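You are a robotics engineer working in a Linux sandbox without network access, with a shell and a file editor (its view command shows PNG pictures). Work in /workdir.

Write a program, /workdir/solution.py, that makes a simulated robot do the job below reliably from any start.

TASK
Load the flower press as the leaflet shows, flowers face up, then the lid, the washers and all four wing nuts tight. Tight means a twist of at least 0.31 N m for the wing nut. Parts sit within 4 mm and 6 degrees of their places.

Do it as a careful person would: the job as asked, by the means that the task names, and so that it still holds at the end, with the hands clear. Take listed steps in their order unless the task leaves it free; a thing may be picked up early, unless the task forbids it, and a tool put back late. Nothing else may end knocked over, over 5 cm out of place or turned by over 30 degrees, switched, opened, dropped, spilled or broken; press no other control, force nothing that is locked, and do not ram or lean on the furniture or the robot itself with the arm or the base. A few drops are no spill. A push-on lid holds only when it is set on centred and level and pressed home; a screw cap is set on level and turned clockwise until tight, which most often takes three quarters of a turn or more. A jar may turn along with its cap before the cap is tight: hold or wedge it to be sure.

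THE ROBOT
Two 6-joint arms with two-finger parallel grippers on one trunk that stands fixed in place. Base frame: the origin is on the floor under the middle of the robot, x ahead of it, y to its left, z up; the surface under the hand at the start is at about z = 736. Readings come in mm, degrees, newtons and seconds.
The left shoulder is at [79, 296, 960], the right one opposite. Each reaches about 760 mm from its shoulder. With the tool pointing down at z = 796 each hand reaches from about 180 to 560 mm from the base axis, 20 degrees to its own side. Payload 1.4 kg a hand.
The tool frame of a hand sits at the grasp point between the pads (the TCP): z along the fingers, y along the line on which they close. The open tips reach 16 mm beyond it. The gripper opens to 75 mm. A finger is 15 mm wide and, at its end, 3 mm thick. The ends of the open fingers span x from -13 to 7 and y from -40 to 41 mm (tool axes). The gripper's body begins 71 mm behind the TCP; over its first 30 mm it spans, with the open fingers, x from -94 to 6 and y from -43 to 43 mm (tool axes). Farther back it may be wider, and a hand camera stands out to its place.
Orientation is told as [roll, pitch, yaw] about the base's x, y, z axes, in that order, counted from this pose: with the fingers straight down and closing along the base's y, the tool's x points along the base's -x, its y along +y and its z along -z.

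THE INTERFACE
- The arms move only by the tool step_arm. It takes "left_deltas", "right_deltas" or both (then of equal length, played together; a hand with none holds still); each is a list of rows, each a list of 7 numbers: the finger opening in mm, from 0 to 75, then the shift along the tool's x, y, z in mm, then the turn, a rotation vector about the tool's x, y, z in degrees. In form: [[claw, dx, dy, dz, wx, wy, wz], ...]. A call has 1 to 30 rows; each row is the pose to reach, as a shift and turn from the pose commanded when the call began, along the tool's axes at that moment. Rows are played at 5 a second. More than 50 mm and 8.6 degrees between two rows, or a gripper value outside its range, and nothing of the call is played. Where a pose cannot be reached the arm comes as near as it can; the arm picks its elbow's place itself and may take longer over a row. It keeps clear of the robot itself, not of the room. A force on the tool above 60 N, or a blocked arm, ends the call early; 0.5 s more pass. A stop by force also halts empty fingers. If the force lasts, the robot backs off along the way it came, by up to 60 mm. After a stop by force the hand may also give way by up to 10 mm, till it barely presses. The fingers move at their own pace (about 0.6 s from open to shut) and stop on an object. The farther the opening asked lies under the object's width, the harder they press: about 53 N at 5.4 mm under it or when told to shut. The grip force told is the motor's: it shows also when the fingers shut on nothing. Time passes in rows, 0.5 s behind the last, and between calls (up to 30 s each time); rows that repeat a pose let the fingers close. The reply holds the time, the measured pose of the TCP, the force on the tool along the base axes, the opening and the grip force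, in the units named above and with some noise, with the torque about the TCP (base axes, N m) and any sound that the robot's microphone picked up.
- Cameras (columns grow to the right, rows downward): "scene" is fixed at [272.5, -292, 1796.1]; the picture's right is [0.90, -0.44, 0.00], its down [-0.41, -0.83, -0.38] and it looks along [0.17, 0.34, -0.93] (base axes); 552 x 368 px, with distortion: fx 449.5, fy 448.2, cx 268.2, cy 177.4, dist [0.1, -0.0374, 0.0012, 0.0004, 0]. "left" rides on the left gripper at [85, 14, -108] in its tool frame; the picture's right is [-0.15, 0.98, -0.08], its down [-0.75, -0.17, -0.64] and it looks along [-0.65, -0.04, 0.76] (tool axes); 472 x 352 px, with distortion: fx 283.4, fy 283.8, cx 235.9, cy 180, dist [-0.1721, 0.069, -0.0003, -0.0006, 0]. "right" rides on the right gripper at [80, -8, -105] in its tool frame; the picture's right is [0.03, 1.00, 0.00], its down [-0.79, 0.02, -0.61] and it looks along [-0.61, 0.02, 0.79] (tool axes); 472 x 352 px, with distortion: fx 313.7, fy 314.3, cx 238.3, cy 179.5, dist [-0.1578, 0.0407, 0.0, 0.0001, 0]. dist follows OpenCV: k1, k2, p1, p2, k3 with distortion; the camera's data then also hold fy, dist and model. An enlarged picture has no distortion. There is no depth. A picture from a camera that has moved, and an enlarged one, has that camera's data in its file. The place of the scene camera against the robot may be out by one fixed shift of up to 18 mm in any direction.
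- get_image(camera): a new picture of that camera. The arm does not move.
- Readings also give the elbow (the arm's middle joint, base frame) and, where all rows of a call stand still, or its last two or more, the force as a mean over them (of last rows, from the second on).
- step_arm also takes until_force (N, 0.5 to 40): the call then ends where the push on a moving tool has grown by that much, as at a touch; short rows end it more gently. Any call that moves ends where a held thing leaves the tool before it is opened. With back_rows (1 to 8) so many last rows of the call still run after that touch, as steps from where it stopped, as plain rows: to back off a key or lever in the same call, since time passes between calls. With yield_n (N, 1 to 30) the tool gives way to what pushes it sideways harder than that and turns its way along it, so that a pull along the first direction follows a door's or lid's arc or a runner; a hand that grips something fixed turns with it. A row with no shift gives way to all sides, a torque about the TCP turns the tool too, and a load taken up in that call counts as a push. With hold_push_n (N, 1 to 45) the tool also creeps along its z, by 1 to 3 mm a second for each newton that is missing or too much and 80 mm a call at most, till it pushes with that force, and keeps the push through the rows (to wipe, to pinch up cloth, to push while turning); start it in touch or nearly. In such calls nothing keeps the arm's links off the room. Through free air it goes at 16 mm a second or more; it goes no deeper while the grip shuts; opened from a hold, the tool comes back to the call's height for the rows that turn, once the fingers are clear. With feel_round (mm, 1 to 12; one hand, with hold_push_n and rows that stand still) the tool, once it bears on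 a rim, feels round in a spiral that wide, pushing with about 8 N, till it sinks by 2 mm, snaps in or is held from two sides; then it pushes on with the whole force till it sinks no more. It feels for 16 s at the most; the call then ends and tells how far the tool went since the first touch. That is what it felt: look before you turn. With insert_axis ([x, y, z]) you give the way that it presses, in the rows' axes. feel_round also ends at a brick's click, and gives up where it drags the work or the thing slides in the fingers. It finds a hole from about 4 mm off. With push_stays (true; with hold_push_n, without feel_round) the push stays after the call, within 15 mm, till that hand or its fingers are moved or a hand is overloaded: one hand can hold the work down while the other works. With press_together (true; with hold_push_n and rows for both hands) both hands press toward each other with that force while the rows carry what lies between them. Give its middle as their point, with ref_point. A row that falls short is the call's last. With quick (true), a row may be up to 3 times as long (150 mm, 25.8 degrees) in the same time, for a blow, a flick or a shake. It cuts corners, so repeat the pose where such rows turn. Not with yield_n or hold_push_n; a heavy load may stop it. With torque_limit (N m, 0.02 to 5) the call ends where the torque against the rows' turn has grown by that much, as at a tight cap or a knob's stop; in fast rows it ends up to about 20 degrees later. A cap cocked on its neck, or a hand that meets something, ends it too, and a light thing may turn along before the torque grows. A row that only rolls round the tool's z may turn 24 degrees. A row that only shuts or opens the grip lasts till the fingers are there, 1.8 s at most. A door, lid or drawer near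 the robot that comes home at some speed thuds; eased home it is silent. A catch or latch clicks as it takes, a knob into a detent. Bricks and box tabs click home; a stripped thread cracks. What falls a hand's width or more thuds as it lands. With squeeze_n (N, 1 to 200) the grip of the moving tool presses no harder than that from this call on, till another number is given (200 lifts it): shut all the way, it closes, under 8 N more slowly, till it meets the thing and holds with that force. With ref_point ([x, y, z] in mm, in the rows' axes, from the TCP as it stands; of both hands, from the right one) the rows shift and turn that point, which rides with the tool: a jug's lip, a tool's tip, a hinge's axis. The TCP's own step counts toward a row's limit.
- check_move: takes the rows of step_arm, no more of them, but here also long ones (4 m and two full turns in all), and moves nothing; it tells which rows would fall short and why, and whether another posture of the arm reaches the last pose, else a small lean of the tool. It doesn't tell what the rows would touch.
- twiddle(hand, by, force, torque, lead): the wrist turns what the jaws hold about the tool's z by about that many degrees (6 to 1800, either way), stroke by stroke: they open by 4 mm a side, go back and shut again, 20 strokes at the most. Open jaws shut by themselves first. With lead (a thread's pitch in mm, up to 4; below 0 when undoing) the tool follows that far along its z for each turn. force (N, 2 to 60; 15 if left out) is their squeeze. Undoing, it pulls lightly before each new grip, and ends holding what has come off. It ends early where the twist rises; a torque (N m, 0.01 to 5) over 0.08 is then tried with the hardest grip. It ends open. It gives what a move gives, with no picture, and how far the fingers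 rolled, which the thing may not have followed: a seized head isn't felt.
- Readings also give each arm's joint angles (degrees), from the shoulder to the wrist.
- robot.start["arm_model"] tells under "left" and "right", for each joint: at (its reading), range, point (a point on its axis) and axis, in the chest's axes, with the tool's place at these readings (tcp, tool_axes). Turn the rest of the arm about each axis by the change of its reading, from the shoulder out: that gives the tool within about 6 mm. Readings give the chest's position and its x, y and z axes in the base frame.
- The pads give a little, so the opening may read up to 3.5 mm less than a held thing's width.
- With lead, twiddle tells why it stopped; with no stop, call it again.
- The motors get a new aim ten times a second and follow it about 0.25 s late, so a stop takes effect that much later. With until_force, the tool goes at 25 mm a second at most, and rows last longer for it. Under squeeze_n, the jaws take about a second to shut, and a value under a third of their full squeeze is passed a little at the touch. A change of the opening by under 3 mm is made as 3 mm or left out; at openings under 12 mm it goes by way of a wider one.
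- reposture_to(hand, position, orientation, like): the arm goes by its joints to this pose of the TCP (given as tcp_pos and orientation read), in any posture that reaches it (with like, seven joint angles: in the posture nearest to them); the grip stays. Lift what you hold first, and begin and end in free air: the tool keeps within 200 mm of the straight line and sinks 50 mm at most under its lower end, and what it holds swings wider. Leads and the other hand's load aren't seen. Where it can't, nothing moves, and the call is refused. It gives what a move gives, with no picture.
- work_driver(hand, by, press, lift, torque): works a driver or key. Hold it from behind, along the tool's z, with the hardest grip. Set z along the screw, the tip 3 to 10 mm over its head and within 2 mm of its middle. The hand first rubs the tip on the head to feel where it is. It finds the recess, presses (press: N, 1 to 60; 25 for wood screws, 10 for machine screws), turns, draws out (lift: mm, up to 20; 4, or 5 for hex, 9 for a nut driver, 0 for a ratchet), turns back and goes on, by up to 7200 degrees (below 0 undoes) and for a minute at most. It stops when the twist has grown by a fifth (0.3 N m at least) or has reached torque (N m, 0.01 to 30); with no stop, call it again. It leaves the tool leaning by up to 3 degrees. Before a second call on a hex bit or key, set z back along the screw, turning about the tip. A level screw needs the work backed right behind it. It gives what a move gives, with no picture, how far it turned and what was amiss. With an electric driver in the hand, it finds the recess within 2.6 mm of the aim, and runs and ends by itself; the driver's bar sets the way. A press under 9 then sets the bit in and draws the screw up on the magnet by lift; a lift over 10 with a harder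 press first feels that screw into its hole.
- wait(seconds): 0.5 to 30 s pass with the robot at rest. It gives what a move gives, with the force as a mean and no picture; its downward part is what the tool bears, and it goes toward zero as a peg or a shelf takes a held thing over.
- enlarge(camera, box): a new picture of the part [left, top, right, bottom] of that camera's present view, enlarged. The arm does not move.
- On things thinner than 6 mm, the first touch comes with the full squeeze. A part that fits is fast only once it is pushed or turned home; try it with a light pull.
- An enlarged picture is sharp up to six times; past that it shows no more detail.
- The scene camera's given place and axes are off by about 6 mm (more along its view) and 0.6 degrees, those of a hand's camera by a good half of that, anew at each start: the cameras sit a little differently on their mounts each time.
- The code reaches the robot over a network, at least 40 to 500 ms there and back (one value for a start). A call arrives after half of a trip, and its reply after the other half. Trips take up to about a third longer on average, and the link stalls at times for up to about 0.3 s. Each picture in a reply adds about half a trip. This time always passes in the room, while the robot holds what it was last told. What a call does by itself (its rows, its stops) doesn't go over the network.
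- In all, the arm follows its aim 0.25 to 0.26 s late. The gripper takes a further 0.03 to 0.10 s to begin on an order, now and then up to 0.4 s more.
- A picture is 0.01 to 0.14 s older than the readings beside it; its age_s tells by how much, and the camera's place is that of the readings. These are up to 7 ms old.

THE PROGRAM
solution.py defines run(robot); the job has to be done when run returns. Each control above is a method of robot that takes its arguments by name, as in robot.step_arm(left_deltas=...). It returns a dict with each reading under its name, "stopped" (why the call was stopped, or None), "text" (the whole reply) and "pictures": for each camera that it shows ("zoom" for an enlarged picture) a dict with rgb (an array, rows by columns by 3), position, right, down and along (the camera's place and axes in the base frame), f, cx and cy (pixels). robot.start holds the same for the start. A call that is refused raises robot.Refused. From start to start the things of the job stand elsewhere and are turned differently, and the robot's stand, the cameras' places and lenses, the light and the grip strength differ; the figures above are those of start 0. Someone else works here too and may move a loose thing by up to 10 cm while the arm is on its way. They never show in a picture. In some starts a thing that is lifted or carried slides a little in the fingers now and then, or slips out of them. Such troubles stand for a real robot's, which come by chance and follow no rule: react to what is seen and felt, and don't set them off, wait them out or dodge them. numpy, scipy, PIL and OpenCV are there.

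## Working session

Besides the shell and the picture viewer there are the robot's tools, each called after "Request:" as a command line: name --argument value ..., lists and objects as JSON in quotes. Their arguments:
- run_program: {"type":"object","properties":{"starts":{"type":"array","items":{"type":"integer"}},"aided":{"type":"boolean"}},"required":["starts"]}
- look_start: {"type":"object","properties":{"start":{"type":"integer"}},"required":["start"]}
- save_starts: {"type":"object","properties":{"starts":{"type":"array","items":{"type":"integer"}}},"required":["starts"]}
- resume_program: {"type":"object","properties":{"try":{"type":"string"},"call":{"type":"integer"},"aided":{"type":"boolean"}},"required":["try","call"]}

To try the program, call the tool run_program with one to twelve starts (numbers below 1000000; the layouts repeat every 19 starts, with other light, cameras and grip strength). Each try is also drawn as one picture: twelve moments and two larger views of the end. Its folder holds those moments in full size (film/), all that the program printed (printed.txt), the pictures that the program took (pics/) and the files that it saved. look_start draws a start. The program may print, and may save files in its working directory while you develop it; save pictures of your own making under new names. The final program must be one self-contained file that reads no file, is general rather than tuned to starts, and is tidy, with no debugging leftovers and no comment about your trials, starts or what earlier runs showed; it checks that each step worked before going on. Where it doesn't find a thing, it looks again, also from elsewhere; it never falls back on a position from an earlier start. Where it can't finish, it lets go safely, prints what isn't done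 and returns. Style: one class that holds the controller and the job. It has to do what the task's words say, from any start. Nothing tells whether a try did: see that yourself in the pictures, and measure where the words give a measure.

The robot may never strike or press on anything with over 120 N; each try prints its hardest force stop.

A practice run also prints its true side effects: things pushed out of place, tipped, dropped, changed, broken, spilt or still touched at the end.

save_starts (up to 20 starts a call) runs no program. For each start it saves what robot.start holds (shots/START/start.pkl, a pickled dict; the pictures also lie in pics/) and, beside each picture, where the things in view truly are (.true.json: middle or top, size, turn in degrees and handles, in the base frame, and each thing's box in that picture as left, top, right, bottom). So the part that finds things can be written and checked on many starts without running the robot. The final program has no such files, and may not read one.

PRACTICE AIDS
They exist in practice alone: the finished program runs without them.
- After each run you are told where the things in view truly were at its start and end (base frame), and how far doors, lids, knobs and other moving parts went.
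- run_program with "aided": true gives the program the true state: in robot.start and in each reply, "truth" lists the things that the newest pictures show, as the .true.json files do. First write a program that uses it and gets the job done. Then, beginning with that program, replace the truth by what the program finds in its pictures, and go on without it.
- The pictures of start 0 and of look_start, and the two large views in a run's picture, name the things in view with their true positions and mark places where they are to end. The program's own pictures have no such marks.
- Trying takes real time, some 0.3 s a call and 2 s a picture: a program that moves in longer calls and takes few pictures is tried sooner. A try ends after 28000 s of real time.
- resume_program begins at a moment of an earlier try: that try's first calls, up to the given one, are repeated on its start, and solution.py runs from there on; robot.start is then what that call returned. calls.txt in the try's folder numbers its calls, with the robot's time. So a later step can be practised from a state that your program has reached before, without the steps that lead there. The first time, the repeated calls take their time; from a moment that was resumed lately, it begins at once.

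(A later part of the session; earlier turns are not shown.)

```bash
cd /workdir && sed -n 1,520p solution.py
```

```text
"""Loads a flower press as its leaflet shows and tightens the four wing nuts.

Lengths are in mm and angles in degrees. A pose is a 4 x 4 matrix.
"""
from contextlib import suppress
from functools import cache
from itertools import permutations, product
from types import SimpleNamespace as Record

import cv2
import numpy as np
from scipy import ndimage, sparse
from scipy.spatial import ConvexHull
from scipy.spatial.transform import Rotation

UP = np.array([0.0, 0.0, 1.0])
DOWN = np.diag([-1.0, 1.0, -1.0])
JOINTS = [0, 1, 3, 4, 5, 6]


def rot(vector):
    """Rotation matrix of a rotation vector."""
    return cv2.Rodrigues(np.radians(np.asarray(vector, float)))[0]


def rotvec(matrix):
    """Rotation vector of a rotation matrix."""
    return np.degrees(Rotation.from_matrix(matrix[:3, :3]).as_rotvec())


def spin(angle):
    """Rotation about the vertical."""
    return rot([0, 0, angle])


def pose(rotation=None, place=(0, 0, 0)):
    result = np.eye(4)
    if rotation is not None:
        result[:3, :3] = rotation[:3, :3]
    result[:3, 3] = place
    return result


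def inverse(frame):
    return pose(frame[:3, :3].T, -frame[:3, :3].T @ frame[:3, 3])


def apply(frame, points):
    return np.asarray(points, float) @ frame[:3, :3].T + frame[:3, 3]


def shifted(frame, shift):
    return pose(frame, frame[:3, 3] + shift)


def nudged(frame, change):
    """The pose after a shift and a turn about its own origin, both in the outer axes."""
    return pose(rot(change[3:6]) @ frame[:3, :3], frame[:3, 3] + change[:3])


def gap(goal, frame):
    """The change that nudges a pose to the goal."""
    return np.r_[goal[:3, 3] - frame[:3, 3], rotvec(goal[:3, :3] @ frame[:3, :3].T)]


def bearing(vector):
    return float(np.degrees(np.arctan2(vector[1], vector[0])))


def lean(frame):
    """Angle between a pose's z and the vertical."""
    return float(np.degrees(np.arccos(np.clip(frame[2, 2], -1, 1))))


def wrap(angle, period=360):
    return (angle + period / 2) % period - period / 2


def norm(vectors):
    return np.linalg.norm(vectors, axis=-1)


def unit(vectors):
    return vectors / (norm(vectors)[..., None] + 1e-12)


def blur(image, sigma):
    return cv2.GaussianBlur(image, (0, 0), sigma)


def disc(radius):
    return cv2.getStructuringElement(cv2.MORPH_ELLIPSE, (2 * int(radius) + 1,) * 2)


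def solid(points):
    """A convex part: its corners and the planes that bound it."""
    points = np.array(list(points), float)
    return Record(points=points, planes=np.unique(ConvexHull(points).equations.round(5), axis=0))


def block(length, width, low, high, x=0.0, y=0.0):
    return solid(product((x - length / 2, x + length / 2), (y - width / 2, y + width / 2), (low, high)))


def post(x, y, *profile):
    """An upright round part from pairs of radius and height."""
    angles = np.radians(np.arange(0, 360, 15))
    return solid((x + r * np.cos(a), y + r * np.sin(a), z) for r, z in profile for a in angles)


class FlowerPress:
    """The controller and the job."""

    def __init__(self, robot):
        self.robot = robot
        self.now = robot.start
        self.lenses = robot.start["pictures"]
        self.left = self.make_arm("left", 1)
        self.right = self.make_arm("right", -1)
        self.arms = (self.left, self.right)
        self.table = 742.0
        self.table_tone = {}
        self.scale = 0.975
        self.things = []
        self.fitted = []
        self.faces = []
        self.papers = {}
        self.press = self.card_tray = self.parts_tray = self.tray_home = None
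        self.scene_pose = self.camera_pose(self.lenses["scene"])

    # ------------------------------------------------------------------ arm model

    PLAY = np.array([0.09, 0.03, 0.02, 0.02, 0.05, 0.04])
    STIFFNESS = np.array([1.4, 1.4, 1.4, 0.17, 0.17, 0.15])
    BULGES = [(-44, 0, -250), (7, 64, -66), (7, -64, -66), (-94, 55, -80), (-94, -55, -80), (0, 0, 0), (75, 0, -108)]
    TRUNK_FRONT, FOLDED = 167.0, 157.0

    def make_arm(self, name, side):
        """Closed-form geometry from the arm's model, and the state that is kept of it."""
        model = self.now["arm_model"][name]
        chest = np.array(self.now["chest position"]).round()
        points = np.array(model["point"])[JOINTS] + chest
        axes = np.array(model["axis"])[JOINTS]
        tool = pose(rot(rotvec(np.array(model["tool_axes"]).T)), model["tcp"] + chest)
        wrist = points[5] + axes[5] * ((points[4] - points[5]) @ axes[5])
        shoulder = np.r_[points[0, :2], points[1, 2]]
        arm = Record(
            name=name, side=side, shoulder=shoulder, range=np.array(model["range"])[JOINTS],
            links=norm(np.diff([shoulder, *points[1:4], wrist], axis=0)),
            crank=tool[:3, :3].T @ (tool[:3, 3] - wrist), zero=np.zeros(6),
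            sign=np.sign([axes[0, 2], 1, 1, 1, axes[4] @ np.cross(tool[:3, 2], axes[3]),
                          -axes[5] @ tool[:3, 2]]),
            offset=np.zeros(6), foot=np.eye(4), play=np.zeros(6), kick=np.full((6, 2), 2.0),
            claw=float(self.now[name + "_opening"]), load=np.zeros(6), held=None, parked=False)
        arm.zero = np.array(model["at"])[JOINTS] - self.joints_for(arm, tool)[0]
        arm.q = self.read_joints(arm)
        arm.aim = self.chain(arm, arm.q)[0]
        arm.told_mount = inverse(arm.aim) @ self.camera_pose(self.lenses[name])
        arm.mount = arm.told_mount
        return arm

    @staticmethod
    def chain(arm, q):
        """Tool pose, joint axes and a point on each axis."""
        angle = (q - arm.zero) * arm.sign
        facing = spin(angle[0])
        points = [arm.shoulder, arm.shoulder + facing[:, 0] * arm.links[0]]
        for k in (1, 2, 3):
            link = facing @ rot([0, angle[1:k + 1].sum() - 180, 0])
            points.append(points[-1] - link[:, 2] * arm.links[k])
        hand = link @ rot([angle[4], 0, 0]) @ spin(angle[5]) @ DOWN
        axes = np.array([UP, facing[:, 1], facing[:, 1], facing[:, 1], link[:, 0], -hand[:, 2]])
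        return (pose(hand, points[-1] + hand @ arm.crank), axes * arm.sign[:, None],
                np.array(points + points[-1:]))

    @staticmethod
    def joints_for(arm, tool):
        """Joint angles for a tool pose, and how far they are from the arm's limits."""
        wrist = tool[:3, 3] - tool[:3, :3] @ arm.crank - arm.shoulder
        hand = spin(-bearing(wrist)) @ tool[:3, :3] @ DOWN
        pitch = np.arctan2(hand[0, 2], hand[2, 2])
        stub, upper, fore, last = arm.links
        out = norm(wrist[:2]) - stub + last * np.sin(pitch)
        high = wrist[2] + last * np.cos(pitch)
        stretch = (out ** 2 + high ** 2 - upper ** 2 - fore ** 2) / (2 * upper * fore)
        elbow = np.arccos(np.clip(stretch, -1, 1))
        lean = np.arctan2(out, high) - np.arctan2(fore * np.sin(elbow), upper + fore * np.cos(elbow))
        angles = np.degrees([lean, elbow, pitch + np.pi - lean - elbow,
                             -np.arcsin(np.clip(hand[1, 2], -1, 1)), np.arctan2(hand[1, 0], hand[1, 1])])
        q = np.r_[bearing(wrist), angles] * arm.sign + arm.zero
        return q, min(*(q - arm.range[:, 0]), *(arm.range[:, 1] - q), (1 - stretch) * 100)

    @staticmethod
    def jacobian(axes, points, place):
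        """Shift of a place and turn, per degree about each axis."""
        return np.vstack([np.radians(np.cross(axes, place - points)).T, axes.T])

    def joint_loads(self, arm, q):
        """Torque of the arm's own weight about each joint, in N m."""
        tool, axes, points = self.chain(arm, q)
        places = np.vstack([(points[:4] + points[1:5]) / 2, points[5], apply(tool, [-35, 0, -95])])
        weights = np.array([0, 1.4, 1.0, 0.45, 0.4, 0.6])[:, None] * 9.81e-3
        beyond = np.triu(np.ones((6, 6)))
        lever = beyond @ (weights * places) - (beyond @ weights) * points
        return lever[:, 0] * axes[:, 1] - lever[:, 1] * axes[:, 0]

    def sag(self, arm, q):
        """How far each link hangs beyond its motor."""
        load = self.joint_loads(arm, q)
        return load * [0, 0.012, 0, 0.5, 0.4, 0] + np.tanh(20 * load) * [0, 0, 0, 0.11, 0.08, 0]

    def friction(self, arm, q):
        """Half-width and middle of the band of aims within which each joint stays put."""
        load = self.joint_loads(arm, q)
        width = [0.4, 0.5, 0.65, 0.6, 0.6, 0.63] + np.abs(load) * [0, 0.085, 0, 0.3, 0.8, 0]
        middle = -load * [0, 0.012, 0.015, 0, 0, 0] + self.effort(arm, q, arm.load)
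        return width, middle

    def effort(self, arm, q, load):
        """The lead of the joints' aims with which the tool exerts a force and a torque."""
        tool, axes, points = self.chain(arm, q)
        return (np.cross(axes, tool[:3, 3] - points) @ load[:3] / 1000 + axes @ load[3:]) / self.STIFFNESS

    def read_pose(self, arm):
        turn = Rotation.from_euler("xyz", self.now[arm.name + "_orientation"], degrees=True)
        return pose(turn.as_matrix() @ DOWN, self.now[arm.name + "_tcp_pos"])

    def read_joints(self, arm):
        """Motor angles from the joint readings and the read tool pose together."""
        q = np.array(self.now[arm.name + "_joint angles"])[JOINTS]
        tool, axes, points = self.chain(arm, q)
        trust = np.repeat([10.0, 15.0], 3)
        slope = self.jacobian(axes, points, tool[:3, 3]) * trust[:, None]
        error = gap(self.read_pose(arm), tool) * trust
        return q + np.linalg.solve(slope.T @ slope + 625 * np.eye(6), slope.T @ error)

    def link_angles(self, arm):
        return arm.q + arm.play + self.sag(arm, arm.q)

    def hand(self, arm):
        """Where the tool truly is, by the calibrated model."""
        return arm.foot @ self.chain(arm, self.link_angles(arm) + arm.offset)[0]

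    def solve(self, arm, tool):
        """Motor angles that truly bring the tool to a pose, and their room to the limits."""
        q, room = self.joints_for(arm, inverse(arm.foot) @ tool)
        q = q - arm.offset - self.sag(arm, q)
        bulges = apply(self.chain(arm, q)[0], self.BULGES)
        before_trunk = np.where(bulges[:, 2] < 1000, bulges[:, 0] - self.TRUNK_FRONT, np.inf).min() / 3
        return q, min(room + 2, before_trunk, self.FOLDED - q[2], *(q - arm.range[:, 0]), *(arm.range[:, 1] - q))

    def opening(self, arm):
        return self.now[arm.name + "_opening"]

    @staticmethod
    def aimed(place, yaw=0.0, pitch=0.0, roll=0.0, point=(0, 0, 0)):
        """Tool pose with its given point at a place; pitch leans the fingers away from the camera."""
        turn = spin(yaw) @ rot([0, -pitch, 0]) @ rot([roll, 0, 0]) @ DOWN
        return pose(turn, np.asarray(place, float) - turn @ point)

    # ------------------------------------------------------------------ motion

    def call(self, control, **arguments):
        """Uses one of the robot's controls and takes in its readings."""
        reply = getattr(self.robot, control)(**arguments)
        if "left_tcp_pos" in reply:
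            self.now = reply
            for arm in self.arms:
                self.follow(arm, self.read_joints(arm))
        return reply

    def follow(self, arm, q):
        """Tracks on which side of its gear play each link lies."""
        arm.play = np.clip(arm.play - (q - arm.q), -self.PLAY, self.PLAY)
        arm.q = q

    @staticmethod
    def row(arm, claw, tool):
        return [claw, *gap(inverse(arm.aim) @ tool, np.eye(4)).tolist()]

    def send(self, arm, aims, claws=None, **options):
        """Plays joint aims as rows of step_arm; tells whether all were played."""
        claws = np.clip(np.atleast_1d(arm.claw if claws is None else claws), 0, 75)
        rows = [(arm.claw, arm.aim)]
        for claw, q in zip(np.pad(claws, (0, len(aims)), "edge"), aims):
            last = rows[-1][1]
            step = gap(self.chain(arm, np.clip(q, *(arm.range + [0.3, -0.3]).T))[0], last)
            count = int(max(norm(step[:3]) / 140, norm(step[3:]) / 24)) + 1
            rows += [(float(claw), nudged(last, step * k / count)) for k in range(1, count + 1)]
            if norm(step[:3]) > 49 or norm(step[3:]) > 8.4:
                options["quick"] = True
        for first in range(1, len(rows), 30):
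            batch = rows[first:first + 30]
            deltas = [self.row(arm, claw, tool) for claw, tool in batch]
            arm.claw, arm.aim = batch[-1]
            if not self.play(**{arm.name + "_deltas": deltas}, **options):
                return False
        return True

    def play(self, **arguments):
        """Calls step_arm and tells whether it went through; if not, the arms are aimed at where they are."""
        reply = self.call("step_arm", **arguments)
        astray = [arm for arm in self.arms
                  if reply["stopped"] or (" short" in reply["text"] and arm.name + "_deltas" in arguments)]
        for arm in astray:
            arm.aim = self.read_pose(arm)
        for arm in astray:
            self.anchor(arm)
        return not astray

    def track(self, arm, path, claw=None, dwell=2, **options):
        """Follows a path of motor angles, with each aim leading by that joint's friction."""
        path = np.vstack([arm.q, path])
        pace = np.diff(path, axis=0)
        way = np.clip(pace / 0.08, -1, 1)
        way = np.vstack([way[:1] * 0.9, np.clip(way[:-1] + way[1:], -1, 1), way[-1:]])
        bands = [self.friction(arm, q) for q in path]
        aims = [q + middle + width * sense for q, (width, middle), sense in zip(path, bands, way)]
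        aims += aims[-1:] * dwell + [path[-1] + bands[-1][1]]
        play = arm.play
        if not self.send(arm, aims, claw, **options):
            return False
        gone = np.cumsum(np.abs(pace) + 1e-6, axis=0)
        driven = path[1:] + (arm.q - path[-1]) * gone / gone[-1]
        arm.q, arm.play = path[0], play
        for q in driven:
            self.follow(arm, q)
        return True

    def line(self, arm, start, goal, step):
        """Link angles along a straight move, by at most so many mm a row."""
        change = gap(goal, start)
        count = int(max(norm(change[:3]) / step, norm(change[3:]) / min(step / 2.5, 20)) + 0.999)
        return [self.solve(arm, nudged(start, change * k / count))[0] for k in range(1, count + 1)]

    @staticmethod
    def arc(start, goal, pace=1.0):
        """Motor angles along a move that is straight in the joints and eases in and out."""
        count = int(np.ceil(max(*np.abs(goal - start) / [5, 5, 6, 8, 8, 13] / pace, 1)))
        share = np.arange(1, count + 1) / count
        return list(start + np.outer(share - 0.07 * np.sin(2 * np.pi * share), goal - start))

    def drive(self, arm, path, claw=None, **options):
        """Takes the links along a path, with the motors ahead by their gears' play."""
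        lead, motors = -arm.play, []
        for before, q in zip([arm.q + arm.play] + path, path):
            lead = np.clip(lead + 4 * (q - before), -self.PLAY, self.PLAY)
            motors.append(q + lead)
        return self.track(arm, motors or [arm.q], claw, **options)

    def move(self, arm, *goals, claw=None, step=20.0, **options):
        """Straight moves through the goals."""
        legs = zip([self.hand(arm), *goals], goals)
        return self.drive(arm, [q for leg in legs for q in self.line(arm, *leg, step)], claw, **options)

    def swing(self, arm, goal, claw=None):
        return self.drive(arm, self.arc(arm.q, self.solve(arm, goal)[0]), claw)

    def raised(self, arm, tool):
        """The pose lifted clear of all things and kept within reach; what is held is carried low."""
        points = apply(tool, self.hand_points(self.opening(arm), arm.held))
        floor = np.full(len(points), self.table + (35 if arm.held else 100))
        for other in self.others(arm.held):
            top = apply(other.frame, self.corners(other))[:, 2].max()
            floor = np.maximum(floor, top + 14 - np.maximum(self.outside(other, points) - 40, 0))
        tool = shifted(tool, UP * max(0.0, (floor - points[:, 2]).max()))
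        while self.solve(arm, tool)[0][2] < 12:
            tool = shifted(tool, 5 * unit((arm.shoulder - tool[:3, 3]) * [1, 1, 0]))
        return tool

    def travel(self, arm, goal, claw=None):
        """Brings a hand to a pose once the other has made room."""
        if not self.other(arm).parked:
            self.park(self.other(arm))
        return self.cross(arm, goal, claw)

    def cross(self, arm, goal, claw=None):
        """Goes up, across everything on the table and down to a pose."""
        arm.parked = False
        start, end = self.raised(arm, self.hand(arm)), self.raised(arm, goal)
        path = self.line(arm, self.hand(arm), start, 15)
        claws = None if claw is None else [arm.claw] * len(path) + [claw]
        for q in self.arc(self.solve(arm, start)[0], self.solve(arm, end)[0], 0.6 if arm.held else 1.0):
            tool = arm.foot @ self.chain(arm, q + self.sag(arm, q) + arm.offset)[0]
            path.append(self.solve(arm, self.raised(arm, tool))[0])
        return self.drive(arm, path + self.line(arm, end, goal, 15), claws)

    def park(self, arm):
        place = [230, arm.side * 330, self.table] if arm.held else [250, arm.side * 430, 960]
        goal = self.aimed(place)
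        if arm.held:
            goal = self.raised(arm, pose(spin(-bearing(-self.hand(arm)[:, 0])) @ self.hand(arm)[:3, :3], place))
        arm.parked = self.cross(arm, goal)

    def other(self, arm):
        return self.right if arm is self.left else self.left

    def anchor(self, arm):
        """Commands the pose in which the hand is, so that its aim is known exactly."""
        here = self.read_pose(arm)
        with suppress(self.robot.Refused):
            self.call("reposture_to", hand=arm.name, like=self.now[arm.name + "_joint angles"],
                      position=self.now[arm.name + "_tcp_pos"], orientation=self.now[arm.name + "_orientation"])
            arm.aim = here

    def settle(self, arm, goal, point=(0, 0, 0), within=(0.4, 0.4, 0.6), angle=(1.0, 1.0, 0.6), tries=10):
        """Inches a point of the tool to its goal by short kicks that just overcome stiction."""
        offset = pose(None, point)
        scale = np.r_[np.broadcast_to(within, 3), np.broadcast_to(angle, 3)]
        for attempt in range(tries + 1):
            error = gap(goal @ offset, self.hand(arm) @ offset) / scale
            if np.abs(error).max() < 1 or attempt == tries:
                return np.abs(error).max() < 1
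            tool, axes, points = self.chain(arm, arm.q)
            slope = self.jacobian(axes, points, apply(tool, point)) / scale[:, None]
            wanted = self.fewest_joints(slope, error)
            sense = np.sign(wanted)
            wanted = wanted + np.abs(sense) * arm.play + sense * self.PLAY
            if np.abs(wanted).max() > 1.2:
                self.track(arm, [arm.q + wanted])
                continue
            width, middle = self.friction(arm, arm.q)
            which = (np.arange(6), (sense > 0).astype(int))
            before, rest = arm.q, arm.q + middle + wanted / 2
            kick = sense * (width * arm.kick[which] + 1.5 * np.abs(wanted))
            self.send(arm, [before + middle, before + middle + kick, rest])
            went = (arm.q - before) * sense
            short = np.abs(wanted) - went
            change = np.where(went < 0.05, np.maximum(short, 0.15), short) * np.abs(sense)
            arm.kick[which] = np.clip(arm.kick[which] + 0.9 * change / width, 1.0, 3.6)

    @staticmethod
    def fewest_joints(slope, error):
        """A joint step that removes most of an error while it stirs few and light joints."""
        cost = 0.03 + (0.07 * norm(slope.T)) ** 2
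        best = (np.inf, None)
        for used in list(product((0, 1), repeat=6))[1:]:
            part = slope * used
            step = np.linalg.solve(part.T @ part + 0.2 * np.eye(6), part.T @ error)
            best = min(best, (norm(part @ step - error) ** 2 + cost @ used, step), key=lambda pair: pair[0])
        return best[1]

    def grip(self, arm, claw, rows=4, **options):
        """Moves the fingers alone."""
        width, middle = self.friction(arm, arm.q)
        rest = np.clip(self.joints_for(arm, arm.aim)[0], *(arm.q + middle + np.outer((-0.5, 0.5), width)))
        self.send(arm, [rest] * rows, claw, **options)
        return self.opening(arm)

    # ------------------------------------------------------------------ pictures

    @staticmethod
    def camera_pose(picture):
        axes = np.array([picture["right"], picture["down"], picture["along"]]).T
        return pose(rot(rotvec(axes)), picture["position"])

    def look(self, arm=None, points=None):
        """An undistorted picture from a hand or the scene camera, enlarged to frame the points."""
        name = arm.name if arm else "scene"
        lens = self.lenses[name]
        tool = self.hand(arm) if arm else None
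        frame = tool @ arm.mount if arm else self.scene_pose
        size = np.array(lens["rgb"].shape[1::-1])
        low, high = np.zeros(2), size
        if points is not None:
            seen = apply(inverse(frame), points)
            flat = np.clip(seen[:, :2] / np.maximum(seen[:, 2:], 10), -1.1, 1.1)
            square = (flat ** 2).sum(1, keepdims=True)
            pixels = flat * (1 + lens["dist"][0] * square + lens["dist"][1] * square ** 2) * lens["f"]
            pixels = np.clip(pixels + [lens["cx"], lens["cy"]], 0, size)
            span = size * np.clip((np.ptp(pixels, axis=0) / size).max(), 1 / 6, 1)
            low = np.clip((pixels.min(0) + pixels.max(0) - span) / 2, 0, size - span)
            high = low + span
        box = [int(round(edge)) for edge in (*low, *high)]
        picture = self.call("enlarge", camera=name, box=box)["pictures"]["zoom"]
        return Record(rgb=np.asarray(picture["rgb"]), f=picture["f"], frame=frame, tool=tool, name=name,
                      centre=np.array([picture["cx"], picture["cy"]]),
                      angles=self.link_angles(arm) if arm else None, opening=self.opening(arm) if arm else None)

    @staticmethod
    def around(place, radius):
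        """Points that span a ball."""
        return np.asarray(place, float) + radius * np.vstack([np.eye(3), -np.eye(3)])

    @staticmethod
    def project(view, points):
        seen = (np.asarray(points, float) - view.frame[:3, 3]) @ view.frame[:3, :3]
        return seen[..., :2] / np.maximum(seen[..., 2:], 1.0) * view.f + view.centre

    @staticmethod
    def rays(view, pixels):
        flat = (np.asarray(pixels, float) - view.centre) / view.f
        return flat @ view.frame[:3, :2].T + view.frame[:3, 2]

    def lift(self, view, pixels, height):
        """The points at a height that these pixels show."""
        rays = self.rays(view, pixels)
        return view.frame[:3, 3] + rays * (height - view.frame[2, 3]) / rays[..., 2:]

    @staticmethod
    def rectify(view, plane, shape, pitch, image=None):
        """The picture as it lies on a plane: rows along the plane's x, columns along its y."""
        seen = inverse(view.frame) @ plane
        lens = np.array([[view.f, 0, view.centre[0]], [0, view.f, view.centre[1]], [0, 0, 1]])
        warp = lens @ np.c_[seen[:3, 1] * pitch, seen[:3, 0] * pitch, seen[:3, 3]]
        flat = cv2.warpPerspective(view.rgb if image is None else image, warp, tuple(shape[::-1]),
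                                   flags=cv2.INTER_LINEAR | cv2.WARP_INVERSE_MAP)
        rows, columns = np.ogrid[:shape[0], :shape[1]]
        flat[warp[2, 0] * columns + warp[2, 1] * rows + warp[2, 2] <= 0] = 0
        return flat

    def tone(self, view):
        """Redness and blueness against the bare table, and the logarithm of the brightness."""
        if not hasattr(view, "tone"):
            red, green, blue = np.log(view.rgb.astype(np.float32) + 10).transpose(2, 0, 1)
            view.tone = np.dstack([red - green, blue - green, (red + green + blue) / 3])
        return view.tone - self.table_tone.get(view.name, 0)

    def peer(self, arm, place, distance, yaw=None, slant=0):
        """Puts a hand's camera so far from a place, as steeply above it as the arm allows."""
```

```bash
cd /workdir && sed -n 520,1000p solution.py
```

```text
        """Puts a hand's camera so far from a place, as steeply above it as the arm allows."""
        spot = apply(arm.mount, distance * unit(np.array([0, -0.25, 1])))
        hinge = unit(np.cross(place - arm.shoulder, UP))
        choices = []
        for tilt, turn in product((*range(slant, 75, 6), -slant), range(-180, 180, 15)):
            tool = pose(rot(hinge * tilt), place) @ self.aimed([0, 0, 0], turn, -24, point=spot)
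            q, room = self.solve(arm, tool)
            points = apply(tool, self.hand_points(75))
            if room > 4 and points[:, 2].min() > self.table + 100 and np.abs(points[:, 1]).max() < 600:
                wrong_way = 0 if yaw is None else abs(wrap(turn - yaw, 180))
                cost = abs(tilt) + wrong_way + 25 * (tilt < 0) + 50 * ((tool @ arm.mount)[0, 3] < self.TRUNK_FRONT)
                choices.append((cost + 0.04 * np.abs(q - arm.q).sum() - 0.3 * min(room, 20), tool))
        return bool(choices) and self.travel(arm, min(choices, key=lambda choice: choice[0])[1], claw=75)

    # ------------------------------------------------------------------ shapes

    # The kit at a scale of one; each origin is in the middle of the underside.
    STUDS = np.array([[1, 1], [-1, -1], [1, -1], [-1, 1]]) * [52.1, 29.05]
    BOARD, CARD, LID, WASHER, STUD_TOP, DOWEL_TOP = 19.25, 4.0, 8.75, 3.0, 74.0, 46.2
    THREAD = [(3, 50.5), (3, 72.3), (2, STUD_TOP)]
    WING = [(5.5, 2), (12, 4), (16, 10), (15.6, 17), (10.5, 18), (5.5, 8.3)]
    NUT_RESTS = [(0, 0), (96, 0), (96, -20), (96, 20), (118, 0)]
    ASKEW = [(list(product((11, 27), range(0, 180, 45))), 10), ([(38, 0), (50, 0), (66, 0)], 8), ([(38, 90), (50, 90)], 5)]
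    TRAY_FLOOR, TRAY_TOP, WASHER_RAIL = 3.5, 13.5, -11.0

    def make_thing(self, kind, frame, face=None):
        if kind == "base":
            parts = [solid([(0, 0, 0), *block(159.1, 95.4, 2, self.BOARD).points]),
                     block(159.1, 95.4, self.BOARD, self.BOARD + 0.02)]
            parts += [post(x, y, *profile) for x, y in self.STUDS
                      for profile in ([(2.66, self.BOARD), (2.66, 50.5)], self.THREAD)]
            parts += [post(x, 0, (3.75, self.BOARD), (3.75, 45.2), (3, self.DOWEL_TOP)) for x in (-65.3, 65.3)]
        elif kind == "stud":
            parts = [post(0, 0, *self.THREAD), post(0, 0, (2, self.STUD_TOP), (2, self.STUD_TOP + 0.02))]
        elif kind == "card":
            parts = [block(120, 50, 0, self.CARD), block(120, 50, self.CARD, self.CARD + 0.02)]
        elif kind == "lid":
            parts = [block(160, 96, 0, self.LID), block(160, 96, self.LID, self.LID + 0.02),
                     post(0, 0, (11, self.LID), (11, 26.5)), post(0, 0, (11, 26.5), (12.9, 28.5), (12.9, 32.6), (12.4, 33.4))]
            parts += [post(x, y, (3.55, self.LID + 0.02), (3.55, self.LID + 0.04)) for x, y in self.STUDS]
        elif kind == "washer":
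            parts = [post(0, 0, (8.5, 0), (9.1, 0.5), (9.1, 2.2), (8.5, self.WASHER))]
            parts += [post(0, 0, (r, self.WASHER), (r, self.WASHER + 0.02)) for r in (4, 8.5)]
        else:
            parts = [post(0, 0, (7.4, 0), (6.1, 9)), post(0, 0, (3.85, 9), (3.85, 9.02))]
            parts += [solid((side * r, y, z) for r, z in self.WING for y in (-1.5, 1.5)) for side in (-1, 1)]
        return Record(kind=kind, face=face, parts=parts, frame=frame, scale=self.scale, rests=[(0, 0)], tried=[],
                      askew=False, face_down=False, pinched=False, tight=False, stop=None)

    def make_tray(self, frame, length, width):
        parts = [block(length, width, 0, self.TRAY_FLOOR)]
        for side in (-1, 1):
            parts.append(block(5, width, 0, self.TRAY_TOP, x=side * (length / 2 - 2.5)))
            parts.append(block(length, 5, 0, self.TRAY_TOP, y=side * (width / 2 - 2.5)))
        if frame[1, 3] < 50:
            parts += [block(0.38 * length, 8, 0, self.TRAY_TOP, x=0.3 * length, y=y) for y in (-29, 29)]
            parts.append(block(8, 0.82 * width, 0, self.TRAY_TOP, x=self.WASHER_RAIL))
        return Record(kind="tray", face=None, parts=parts, frame=frame, scale=1.0, tried=[], askew=False)

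    def hand_at(self, tool, claw):
        return Record(parts=self.hand_parts(round(claw)), frame=tool, scale=1.0)

    @staticmethod
    @cache
    def hand_parts(claw):
        """The fingers and the gripper's body, in the tool's axes."""
        levels = [(13.8, -5, 3), (-10, -29, 5.5), (-66, -86, 27)]
        fingers = [solid((x, side * (claw / 2 + y), z) for z, back, thick in pair for x in (back, 7.3) for y in (0, thick))
                   for side in (-1, 1) for pair in zip(levels, levels[1:])]
        return fingers + [block(100, 100, -101, -64, x=-44), block(60, 86, -180, -110, x=-103)]

    @staticmethod
    @cache
    def hand_edges(claw):
        z = np.r_[16, 16, 16:-45:-3]
        back = np.r_[3, -1, np.interp(z[2:], [-45, -30, 4, 16], [-70, -51, -21, -5.5])]
        thick = np.interp(z, [-66, -10, 14], [27, 5.5, 3])
        side = [np.c_[x + 0 * z, claw / 2 + out * thick, z] for x in (7.3, back) for out in (0, 1)]
        body = [(x, y, z) for x, z in ((-133, -110), (-100, -68), (6, -66), (72, -88), (105, -110))
                for y in (0, 14, 28, 43)]
        side = np.vstack(side + body + [(6, claw / 2 + 27, -66), (-86, claw / 2 + 27, -66)])
        return np.vstack([side, side * [1, -1, 1]])

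    def hand_points(self, claw, held=None):
        """Points on the outside of the hand and of what it holds, in the tool's axes."""
        points = self.hand_edges(round(claw))
        return np.vstack([points, apply(held.grip, self.corners(held))]) if held else points

    @staticmethod
    def corners(thing):
        return np.vstack([part.points for part in thing.parts]) * thing.scale

    @staticmethod
    def hides(thing, eye, points, margin):
        """Which points the thing, grown by a margin, hides from the eye."""
        local = apply(inverse(thing.frame), np.vstack([eye, points])) / thing.scale
        hidden = np.zeros(len(points), bool)
        for part in thing.parts:
            outside = local @ part.planes[:, :3].T + part.planes[:, 3] - margin
            fall = outside[0] - outside[1:] + 1e-9
            enters = np.where(fall > 0, outside[0] / fall, 0).max(1)
            leaves = np.where(fall < 0, outside[0] / fall, 1).min(1)
            hidden |= np.maximum(enters, 0) < np.minimum(leaves, 1)
        return hidden

    def in_sight(self, view, points):
        """Which points lie in the picture and clear of the hand."""
        pixels = self.project(view, points)
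        seen = ((pixels > 3) & (pixels < np.array(view.rgb.shape[1::-1]) - 4)).all(1)
        if view.tool is not None:
            seen &= ~self.hides(self.hand_at(view.tool, view.opening), view.frame[:3, 3], points, 1.0)
        return seen

    @staticmethod
    def outside(thing, places):
        """How far places lie outside a thing's footprint; below zero within."""
        half = np.abs(np.vstack([part.points for part in thing.parts])[:, :2]).max(0) * thing.scale
        local = (np.asarray(places, float)[..., :2] - thing.frame[:2, 3]) @ spin(bearing(thing.frame[:, 0]))[:2, :2]
        beyond = np.abs(local) - half
        return norm(np.maximum(beyond, 0)) + np.minimum(beyond.max(-1), 0)

    def middle(self, thing):
        corners = self.corners(thing)
        return apply(thing.frame, (corners.min(0) + corners.max(0)) / 2)

    @staticmethod
    def distance(thing, points):
        """About how near the nearest of the points comes to a thing; below zero within."""
        local = apply(inverse(thing.frame), points) / thing.scale
        return min((local @ part.planes[:, :3].T + part.planes[:, 3]).max(1).min() for part in thing.parts)

    def others(self, thing):
        """All known things but this one; what is fitted to the press goes where the press goes."""
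        for part in self.fitted:
            if part is not thing:
                part.frame = self.press.frame @ part.seat
        fitted = [part for part in self.fitted if part.kind != "lid"]
        return [other for other in self.things + fitted if other is not thing]

    # ------------------------------------------------------------------ calibration

    # x, distance from the middle, height of the tool, yaw inward, pitch, roll
    TOUR = [(230, 300, 200, 0, -12, 0), (290, 230, 190, 25, -12, 0), (320, 170, 170, 55, -12, 8),
            (280, 120, 150, 90, -5, -10), (310, 70, 150, 115, -15, 10), (290, 10, 130, 135, 0, -8),
            (320, 110, 100, 85, -15, -12), (260, 30, 110, 55, 5, 15), (220, 130, 90, 15, -20, -10),
            (280, 100, 140, -20, -15, 12), (290, 170, 100, -55, 0, -12), (260, 220, 150, -80, -20, 10),
            (330, 260, 120, -100, -10, -12), (260, 330, 90, -50, -25, 0), (250, 310, 110, 0, -5, 15),
            (320, 350, 100, 50, -15, -15), (430, 330, 130, 85, -5, 12), (380, 220, 170, 100, 0, 0)]
    FINGER_MARK = np.array([6.6, 1.4, 12.2])
    MAP_CORNER = np.array([110.0, -520.0])
    MAP_SHAPE = (520, 1160)

    def calibrate(self):
        """Finds the arms' true geometry, the cameras' mounts and the table's height.

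        Both hands photograph the table from many postures; its grain has to agree in all pictures.
        """
        views, marks = [], []
        for arm in self.arms:
            self.anchor(arm)
            self.park(arm)
        for arm in self.arms:
            for number, (x, y, height, yaw, pitch, roll) in enumerate(self.TOUR):
                place = [x, y * arm.side, self.table + height]
                self.swing(arm, self.aimed(place, -yaw * arm.side, pitch, roll * arm.side), claw=75)
                views.append(self.look(arm))
                if number in (6, 8, 11):
                    for side in (-1, 1):
                        mark = (self.FINGER_MARK + [0, self.opening(arm) / 2, 0]) * [1, side, 1]
                        view = self.look(arm, apply(self.hand(arm), self.around(mark, 16)))
                        marks.append((view, mark))
            self.park(arm)
        self.fit_arms(views, marks)
        self.learn_table_tone(views + [self.look()])

    def learn_table_tone(self, views):
        """Notes the colour in which each camera shows the bare table."""
        spots = np.array(list(product(range(180, 340, 8), range(-380, 500, 8), [self.table])))
        for name in self.lenses:
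            tones = np.vstack([self.sample(self.tone(view), self.project(view, spots[self.in_sight(view, spots)]))
                               for view in views if view.name == name])
            tones = tones[(tones[:, 2] > 4.5) & (tones[:, 2] < 5.4)]
            if len(tones):
                self.table_tone[name] = np.median(tones, axis=0)

    def find_fingertip(self, view, mark):
        """Direction in the camera's axes to the end of a dark finger before a light ground."""
        grey = blur(view.rgb.astype(np.float32).mean(2), 1.0)
        level = cv2.threshold(grey.astype(np.uint8), 0, 1, cv2.THRESH_OTSU)[0]
        along = unit(np.diff(self.project(view, apply(view.tool, [mark, mark + [1, 0, 0.5]])), axis=0))[0]
        scale = view.f / 150
        for _ in range(2):
            labels = ndimage.label(grey < level)[0]
            if not labels[-1].any():
                return None
            finger = np.argwhere(labels == np.bincount(labels[-1])[1:].argmax() + 1)[:, ::-1]
            end = finger[finger @ along > (finger @ along).max() - scale].mean(0)
            patch = cv2.getRectSubPix(grey, (int(10 * scale),) * 2, tuple(end))
            dark, light = np.percentile(patch, [8, 70])
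            level = (dark + light) / 2
        if light < dark + 25 or norm(end - self.project(view, apply(view.tool, mark))) > 14 * scale:
            return None
        return (end - view.centre) / view.f

    def grain(self, view, coarse):
        """The table's grain and paint specks as seen from above, and where the table shows."""
        plane = pose(None, [*self.MAP_CORNER, self.table])
        flat = self.rectify(view, plane, self.MAP_SHAPE, 1.0).astype(np.float32)
        rows, columns = np.ogrid[:flat.shape[0], :flat.shape[1]]
        under = view.frame[:2, 3] - self.MAP_CORNER
        tone = np.log(flat + 10)
        light, warmth = tone.mean(2), blur(tone[..., 0] - tone[..., 2], 1.5)
        bare = (np.hypot(rows - under[0], columns - under[1]) < 360) & (flat[..., 2] < 250) & (light > 4.2)
        likely = bare & (light > 4.8) & (warmth > -0.05)
        if likely.sum() < 500:
            return np.zeros_like(flat, np.float16), np.zeros_like(bare)
        bare &= np.abs(warmth - np.median(warmth[likely])) < 0.22
        bare &= (np.abs(blur(light, 1) - blur(light, 3)) < 0.06) & (light > np.median(light[likely]) - 0.7)
        bare = cv2.erode(bare.astype(np.float32), np.ones((9, 9)))

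        def band(image, fine, broad):
            sharp, soft = (blur(image * bare, sigma) / (blur(bare, sigma) + 1e-4) for sigma in (fine, broad))
            return (sharp - soft) * bare

        layers = [np.clip(band(light, *((1.2, 3.5) if coarse else (0.7, 2.5))), -0.03, 0.03),
                  2.0 * band(tone[..., 0] - tone[..., 1], 1.2 + coarse, 5 + 3 * coarse),
                  1.5 * band(tone[..., 2] - tone[..., 1], 1.2 + coarse, 5 + 3 * coarse)]
        return np.dstack(layers).astype(np.float16), bare > 0

    def match_grain(self, views, reach):
        """Pairs of rays from two pictures to the same spot of the table, with their weights."""
        half = 26 if reach > 15 else 20
        grains = [self.grain(view, reach > 15) for view in views]
        wide = half + reach
        pairs = []
        for row, column in product(*(range(wide, size - wide, 28) for size in self.MAP_SHAPE)):
            def cut(image, size):
                return image[row - size:row + size, column - size:column + size].astype(np.float32)

            spot = np.r_[self.MAP_CORNER + [row, column], self.table]
            seen = [k for k, (_, bare) in enumerate(grains) if cut(bare, half).mean() > 0.75]
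            nearest = min(seen, key=lambda k: norm(views[k].frame[:3, 3] - spot), default=None)
            for place, second in enumerate(seen):
                for first in {nearest, seen[place // 2], seen[place - 1]} - {second}:
                    found = self.best_shift(cut(grains[second][0], wide), cut(grains[first][0], half))
                    if found:
                        ends = [(first, spot), (second, spot + np.r_[found[0], 0])]
                        pairs.append((first, second, *(apply(inverse(views[k].frame), end) for k, end in ends),
                                      found[1]))
        return [np.array(column) for column in zip(*pairs)]

    @staticmethod
    def best_shift(image, patch):
        """Where a patch lies from an image's middle, and how sharply, as a weight matrix."""
        score = cv2.matchTemplate(image, patch, cv2.TM_CCORR_NORMED)
        peak = np.array(np.unravel_index(score.argmax(), score.shape))
        if score.max() < 0.5 or peak.min() == 0 or peak.max() == len(score) - 1:
            return None
        top = score[peak[0] - 1:peak[0] + 2, peak[1] - 1:peak[1] + 2].astype(float)
        skew = (top[0, 0] + top[2, 2] - top[0, 2] - top[2, 0]) / 4
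        bend = -np.array([[top[:, 1] @ [1, -2, 1], skew], [skew, top[1] @ [1, -2, 1]]])
        sharpness, axes = np.linalg.eigh(bend)
        if sharpness[0] < 1e-3:
            return None
        rest = np.linalg.solve(bend, [top[2, 1] - top[0, 1], top[1, 2] - top[1, 0]]) / 2
        weight = np.sqrt(np.minimum(sharpness ** 1.5 * 60 / (1.02 - top[1, 1]), 60))
        return np.clip(rest, -1.5, 1.5) + peak - len(score) // 2, (axes * weight).T

    def fit_arms(self, views, marks):
        """Bundle adjustment of both arms' errors, with the grain matched ever more closely."""
        tips = [(view.name, mark, self.find_fingertip(view, mark)) for view, mark in marks]
        tips = [tip for tip in tips if tip[2] is not None]
        per_arm = [1.2, 0.8, 0.8, 2, 2, 2.5] + [1.5] * 3 + [0.5, 1] + [5, 5, 7] + [0.6] * 3
        spread = np.r_[per_arm, per_arm, 10, np.tile([0.1, 0.04, 0.04, 0.06, 0.05, 0.05], len(views))]
        errors = np.zeros(len(spread))
        guess = self.table
        for reach in (0, 28, 20, 8, 3):
            pairs = self.match_grain(views, reach) if reach else []
            for step in range(10):
                slope = self.place_views(views, errors, guess)
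                normal, pull = np.diag(spread ** -2), errors / spread ** 2
                for rows, miss in self.tip_misses(tips, len(errors), max(3.0, 60 / 2 ** step)):
                    normal, pull = normal + rows.T @ rows, pull + rows.T @ miss
                if pairs:
                    rows, miss = self.grain_misses(views, pairs, max(1.5, 2 * reach / 1.7 ** step))
                    normal, pull = normal + slope.T @ (rows.T @ rows @ slope), pull + slope.T @ (rows.T @ miss)
                errors -= np.linalg.solve(normal, pull)
            self.place_views(views, errors, guess)

    def place_views(self, views, errors, guess):
        """Applies the arms' errors; returns how they move each camera and the table."""
        self.table = guess + errors[34]
        slope = np.zeros((6 * len(views) + 1, len(errors)))
        slope[-1, 34] = 1
        for arm, first in zip(self.arms, (0, 17)):
            own = errors[first:first + 17]
            base = arm.shoulder - 60 * UP
            arm.offset = own[:6].copy()
            arm.foot = pose(rot([*own[9:11], 0]), base + own[6:9]) @ pose(None, -base)
            arm.mount = arm.told_mount @ pose(rot(own[14:]), own[11:14])
            for k, view in enumerate(views):
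                if view.name == arm.name:
                    rows, loose = slope[6 * k:6 * k + 6], slice(35 + 6 * k, 41 + 6 * k)
                    tool, axes, points = self.chain(arm, view.angles + arm.offset + errors[loose])
                    view.tool = arm.foot @ tool
                    view.frame = view.tool @ arm.mount
                    rows[:, loose] = self.jacobian(axes, points, view.frame[:3, 3])
                    rows[:, first:first + 17] = np.c_[
                        rows[:, loose], np.eye(6, 3), self.jacobian(np.eye(2, 3), base, view.frame[:3, 3]),
                        np.kron(np.eye(2), view.frame[:3, :3])]
        return slope

    def tip_misses(self, tips, count, limit):
        """How far each fingertip is seen from where the camera's mount puts it, with slopes."""
        for name, mark, seen in tips:
            first = 11 if name == "left" else 28
            point = apply(inverse(getattr(self, name).mount), mark)
            miss = (point[:2] - seen * point[2]) / 0.25
            rows = np.zeros((2, count))
            rows[:, first:first + 6] = np.c_[np.eye(2), -seen] @ np.c_[
                -np.eye(3), -np.radians(np.cross(np.eye(3), point)).T] / 0.25
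            weight = (1 + miss @ miss / limit ** 2) ** -0.5
            yield rows * weight, miss * weight

    def grain_misses(self, views, pairs, limit):
        """How far apart the paired rays meet the table, with slopes by camera pose and table height."""
        frames = np.array([view.frame for view in views])
        heights = frames[:, 2, 3] - self.table
        sums = heights[pairs[0]] + heights[pairs[1]]
        misses, slopes = 0, []
        for index, ray, sign in ((pairs[0], pairs[2], 1), (pairs[1], pairs[3], -1)):
            ray = np.einsum("nij,nj->ni", frames[index, :3, :3], ray)
            ray *= -heights[index, None] / ray[:, 2:]
            slide = np.concatenate([np.broadcast_to(np.eye(2), (len(ray), 2, 2)),
                                    -ray[:, :2, None] / ray[:, 2:, None]], 2)
            swing = np.radians(np.stack([np.cross(axis, ray) for axis in np.eye(3)], 2))
            slopes.append(sign * pairs[4] @ np.concatenate([slide, slide @ swing], 2))
            misses = misses + sign * np.einsum("nij,nj->ni", pairs[4], frames[index, :2, 3] + ray[:, :2])
        slopes = np.concatenate(slopes, 2)
        slopes[..., [2, 8]] -= (misses / sums[:, None])[..., None]
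        slopes = np.concatenate([slopes, -slopes[..., 2:3] - slopes[..., 8:9]], 2)
        weight = (1 + (misses ** 2).sum(1, keepdims=True) / limit ** 2) ** -0.5
        columns = np.c_[6 * pairs[0][:, None] + np.arange(6), 6 * pairs[1][:, None] + np.arange(6),
                        np.full(len(misses), 6 * len(views))]
        rows = sparse.csr_matrix(((slopes * weight[..., None]).ravel(), np.repeat(columns, 2, 0).ravel(),
                                  13 * np.arange(2 * len(misses) + 1)))
        return rows, (misses * weight).ravel()

    # ------------------------------------------------------------------ fitting shapes to pictures

    @staticmethod
    def sample(image, pixels):
        """The image's values at these pixels."""
        pixels = np.asarray(pixels, float)
        return np.stack([ndimage.map_coordinates(layer, [pixels[..., 1], pixels[..., 0]], order=1, mode="nearest")
                         for layer in np.atleast_3d(image).transpose(2, 0, 1)], -1)

    def outline(self, thing, view, alone=False):
        """Points on the visible outlines of a thing's parts, and their outward normals in the picture."""
        points, normals = [], []
        for part in thing.parts:
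            corners = apply(thing.frame, part.points * thing.scale)
            pixels = self.project(view, corners)
            ring = cv2.convexHull(pixels.astype(np.float32), returnPoints=False).ravel()
            ring = np.r_[ring, ring[0]]
            sides = np.diff(pixels[ring], axis=0)
            along = np.r_[0, np.cumsum(norm(sides))]
            count = int(np.clip(along[-1] / 5, 14, 500))
            marks = (np.arange(count) + 0.5) * along[-1] / count
            points.append(np.stack([np.interp(marks, along, axis) for axis in corners[ring].T], 1))
            normals.append(unit(sides[np.searchsorted(along, marks) - 1]) @ [[0, -1], [1, 0]])
        points, normals = np.vstack(points), np.vstack(normals)
        seen = self.in_sight(view, points) & ~self.hides(thing, view.frame[:3, 3], points, -0.05)
        for other in [] if alone else self.others(thing):
            if other.kind != "tray" and norm((other.frame - thing.frame)[:3, 3]) < 220:
                seen &= ~self.hides(other, view.frame[:3, 3], points, -0.7)
        return points[seen], normals[seen]

    def edges_near(self, thing, view, reach):
        """For each outline point: how it moves with the thing, and the offsets and strengths of nearby edges."""
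        points, normals = self.outline(thing, view)
        pixels = self.project(view, points)
        zoom = view.f / ((points - view.frame[:3, 3]) @ view.frame[:3, 2])
        step = max(0.6, reach * np.median(zoom) / 16) if len(zoom) else 1.0
        steps = np.arange(-19, 20) * step
        image = blur(view.rgb.astype(np.float32) + 10, max(0.8, 0.7 * step))
        lines = pixels[:, None] + normals[:, None] * steps[:, None]
        sideways = normals[:, None, ::-1] * [1, -1]
        colours = sum(self.sample(image, lines + sideways * aside) for aside in (-2, 0, 2)) / 3
        rise = (colours[:, 4:] - colours[:, :-4]) / ndimage.maximum_filter1d(colours, 11, axis=1)[:, 2:-2]
        change = norm(rise @ [[1.2, 0, 0.13], [-1.2, -1.2, 0.13], [0, 1.2, 0.13]])
        before, here, after = change[:, :-2], change[:, 1:-1], change[:, 2:]
        rest = np.clip((after - before) / (2 * np.abs(2 * here - before - after) + 1e-9), -0.5, 0.5)
        strength = here * ((here > before) & (here >= after))
        flat = (pixels - view.centre) / view.f
        across = np.c_[normals, -(normals * flat).sum(1)] @ view.frame[:3, :3].T
        lever = points - thing.frame[:3, 3]
        slope = np.c_[across, np.radians(np.cross(lever, across)), (lever * across).sum(1), normals]
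        return slope, (steps[3:-3] + rest * step) / zoom[:, None], strength, 1 / zoom

    def fit(self, thing, views, spread, reach=5.0, axes=np.eye(3), slack=0.5):
        """Moves a thing until its outline lies on edges of the pictures; returns the share that does.

        The spread tells how far it may be off: shift and turn in the given axes and, if given, scale.
        The slack tells how far the pictures may disagree with each other.
        """
        spread = np.r_[spread, [0] * (7 - len(spread)), [slack * (len(views) > 1)] * 2 * len(views)] + 1e-5
        prior = np.diag(spread ** -2)
        prior[:6, :6] = np.kron(np.eye(2), axes[:3, :3]) @ prior[:6, :6] @ np.kron(np.eye(2), axes[:3, :3].T)
        frame, scale, change, support = thing.frame, thing.scale, np.zeros(len(spread)), 0.0
        for reach in (reach, reach / 2.5, min(reach / 5, 1.0)):
            slopes, offsets, strength, pixel = zip(*(self.edges_near(thing, view, reach) for view in views))
            own = sparse.block_diag([part[:, 7:] for part in slopes]).toarray()
            slope = np.c_[np.vstack(slopes)[:, :7], own]
            offsets, strength, pixel = np.vstack(offsets), np.vstack(strength), np.concatenate(pixel)[:, None]
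            if len(slope) < 12:
                return 0.0
            offsets = offsets + (slope[:, :7] @ change[:7])[:, None]
            clear = strength ** 2 / (strength ** 2 + 0.025 ** 2)
            merit = clear * (strength / (strength.max(1, keepdims=True) + 1e-9)) ** 0.7
            for width in reach * np.geomspace(0.5, 0.15, 10):
                width = np.maximum(width, np.maximum(0.8 * pixel, 0.2))
                miss = offsets - (slope @ change)[:, None]
                near = np.exp(-0.5 * (miss / width) ** 2)
                share = merit * near
                share /= share.sum(1, keepdims=True) + 0.15
                trust = min(1.0, 60 / len(slope)) / np.minimum(width[:, 0], 1.0) ** 2
                normal = slope.T * (share.sum(1) * trust) @ slope + prior
                change += np.linalg.solve(normal, slope.T @ ((share * miss).sum(1) * trust) - prior @ change)
            thing.frame, thing.scale = nudged(frame, change), scale * (1 + change[6])
            support = (clear * near ** 0.25).max(1).mean()
        return support

    def best_fit(self, thing, starts, *how, enough=0.72):
        """Fits a thing from one pose after another until it fits well enough; the first is favoured."""
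        found = []
        for thing.frame in starts:
            support = self.fit(thing, *how)
            found.append((support - 0.05 * bool(found), support, thing.frame))
            if found[-1][0] > enough:
                break
        _, support, thing.frame = max(found, key=lambda entry: entry[0])
        return support

    @staticmethod
    def nearby(thing):
        """A thing's pose, and poses a little to each side of it."""
        return [shifted(thing.frame, (x, y, 0)) for x, y in ((0, 0), (2.5, 0), (-2.5, 0), (0, 2.5), (0, -2.5))]

    def overhead(self, views, middle, half, pitch, screen=None):
        """One picture of the level plane through a place, from the views without the hand and a screening thing."""
        corner = np.asarray(middle, float) - np.r_[np.broadcast_to(half, 2), 0]
        shape = (2 * np.broadcast_to(half, 2) / pitch).astype(int)
        tone, weight = np.zeros((*shape, 3), np.float32), np.zeros(shape, np.float32)
        for view in views:
            free = np.ones(view.rgb.shape[:2], np.uint8)
            for thing in filter(None, (self.hand_at(view.tool, view.opening), screen)):
                for part in thing.parts:
                    pixels = self.project(view, apply(thing.frame, part.points * thing.scale))
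                    cv2.fillConvexPoly(free, cv2.convexHull(pixels.astype(np.int32)), 0)
            free = cv2.erode(free, disc(view.f / 100), borderValue=1) * np.pad(free[1:-1, 1:-1], 1)
            inside = np.minimum(cv2.distanceTransform(free, cv2.DIST_L2, 3), 60) / 60
            smooth = blur(self.tone(view), max(0.3, 0.4 * pitch * view.f / norm(view.frame[:3, 3] - middle)))
            share = self.rectify(view, pose(None, corner), shape, pitch, inside) ** 3
            tone += self.rectify(view, pose(None, corner), shape, pitch, smooth) * share[..., None]
            weight += share
        eye = views[0].frame[:3, 3] if len(views) == 1 else middle + 5000 * UP
        return Record(rgb=tone, tone=tone / (weight[..., None] + 1e-20), known=weight > 1e-5, name=None, tool=None,
                      frame=pose(np.array([[0, 1, 0], [1, 0, 0], [0, 0, -1]]), eye),
                      f=(eye[2] - corner[2]) / pitch, centre=(eye - corner)[1::-1] / pitch)

    def press_bulk(self):
        """The room that the press takes up, once it is known."""
        if not self.press:
            return None
        height = self.press.parts[1].points[:, 2].max()
        return Record(parts=[block(163, 99, 0, height)], frame=self.press.frame, scale=self.scale)

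    def scan(self, thing, views, stances, half, count=4):
        """Likely poses of a thing within a distance of its last, best first.
```

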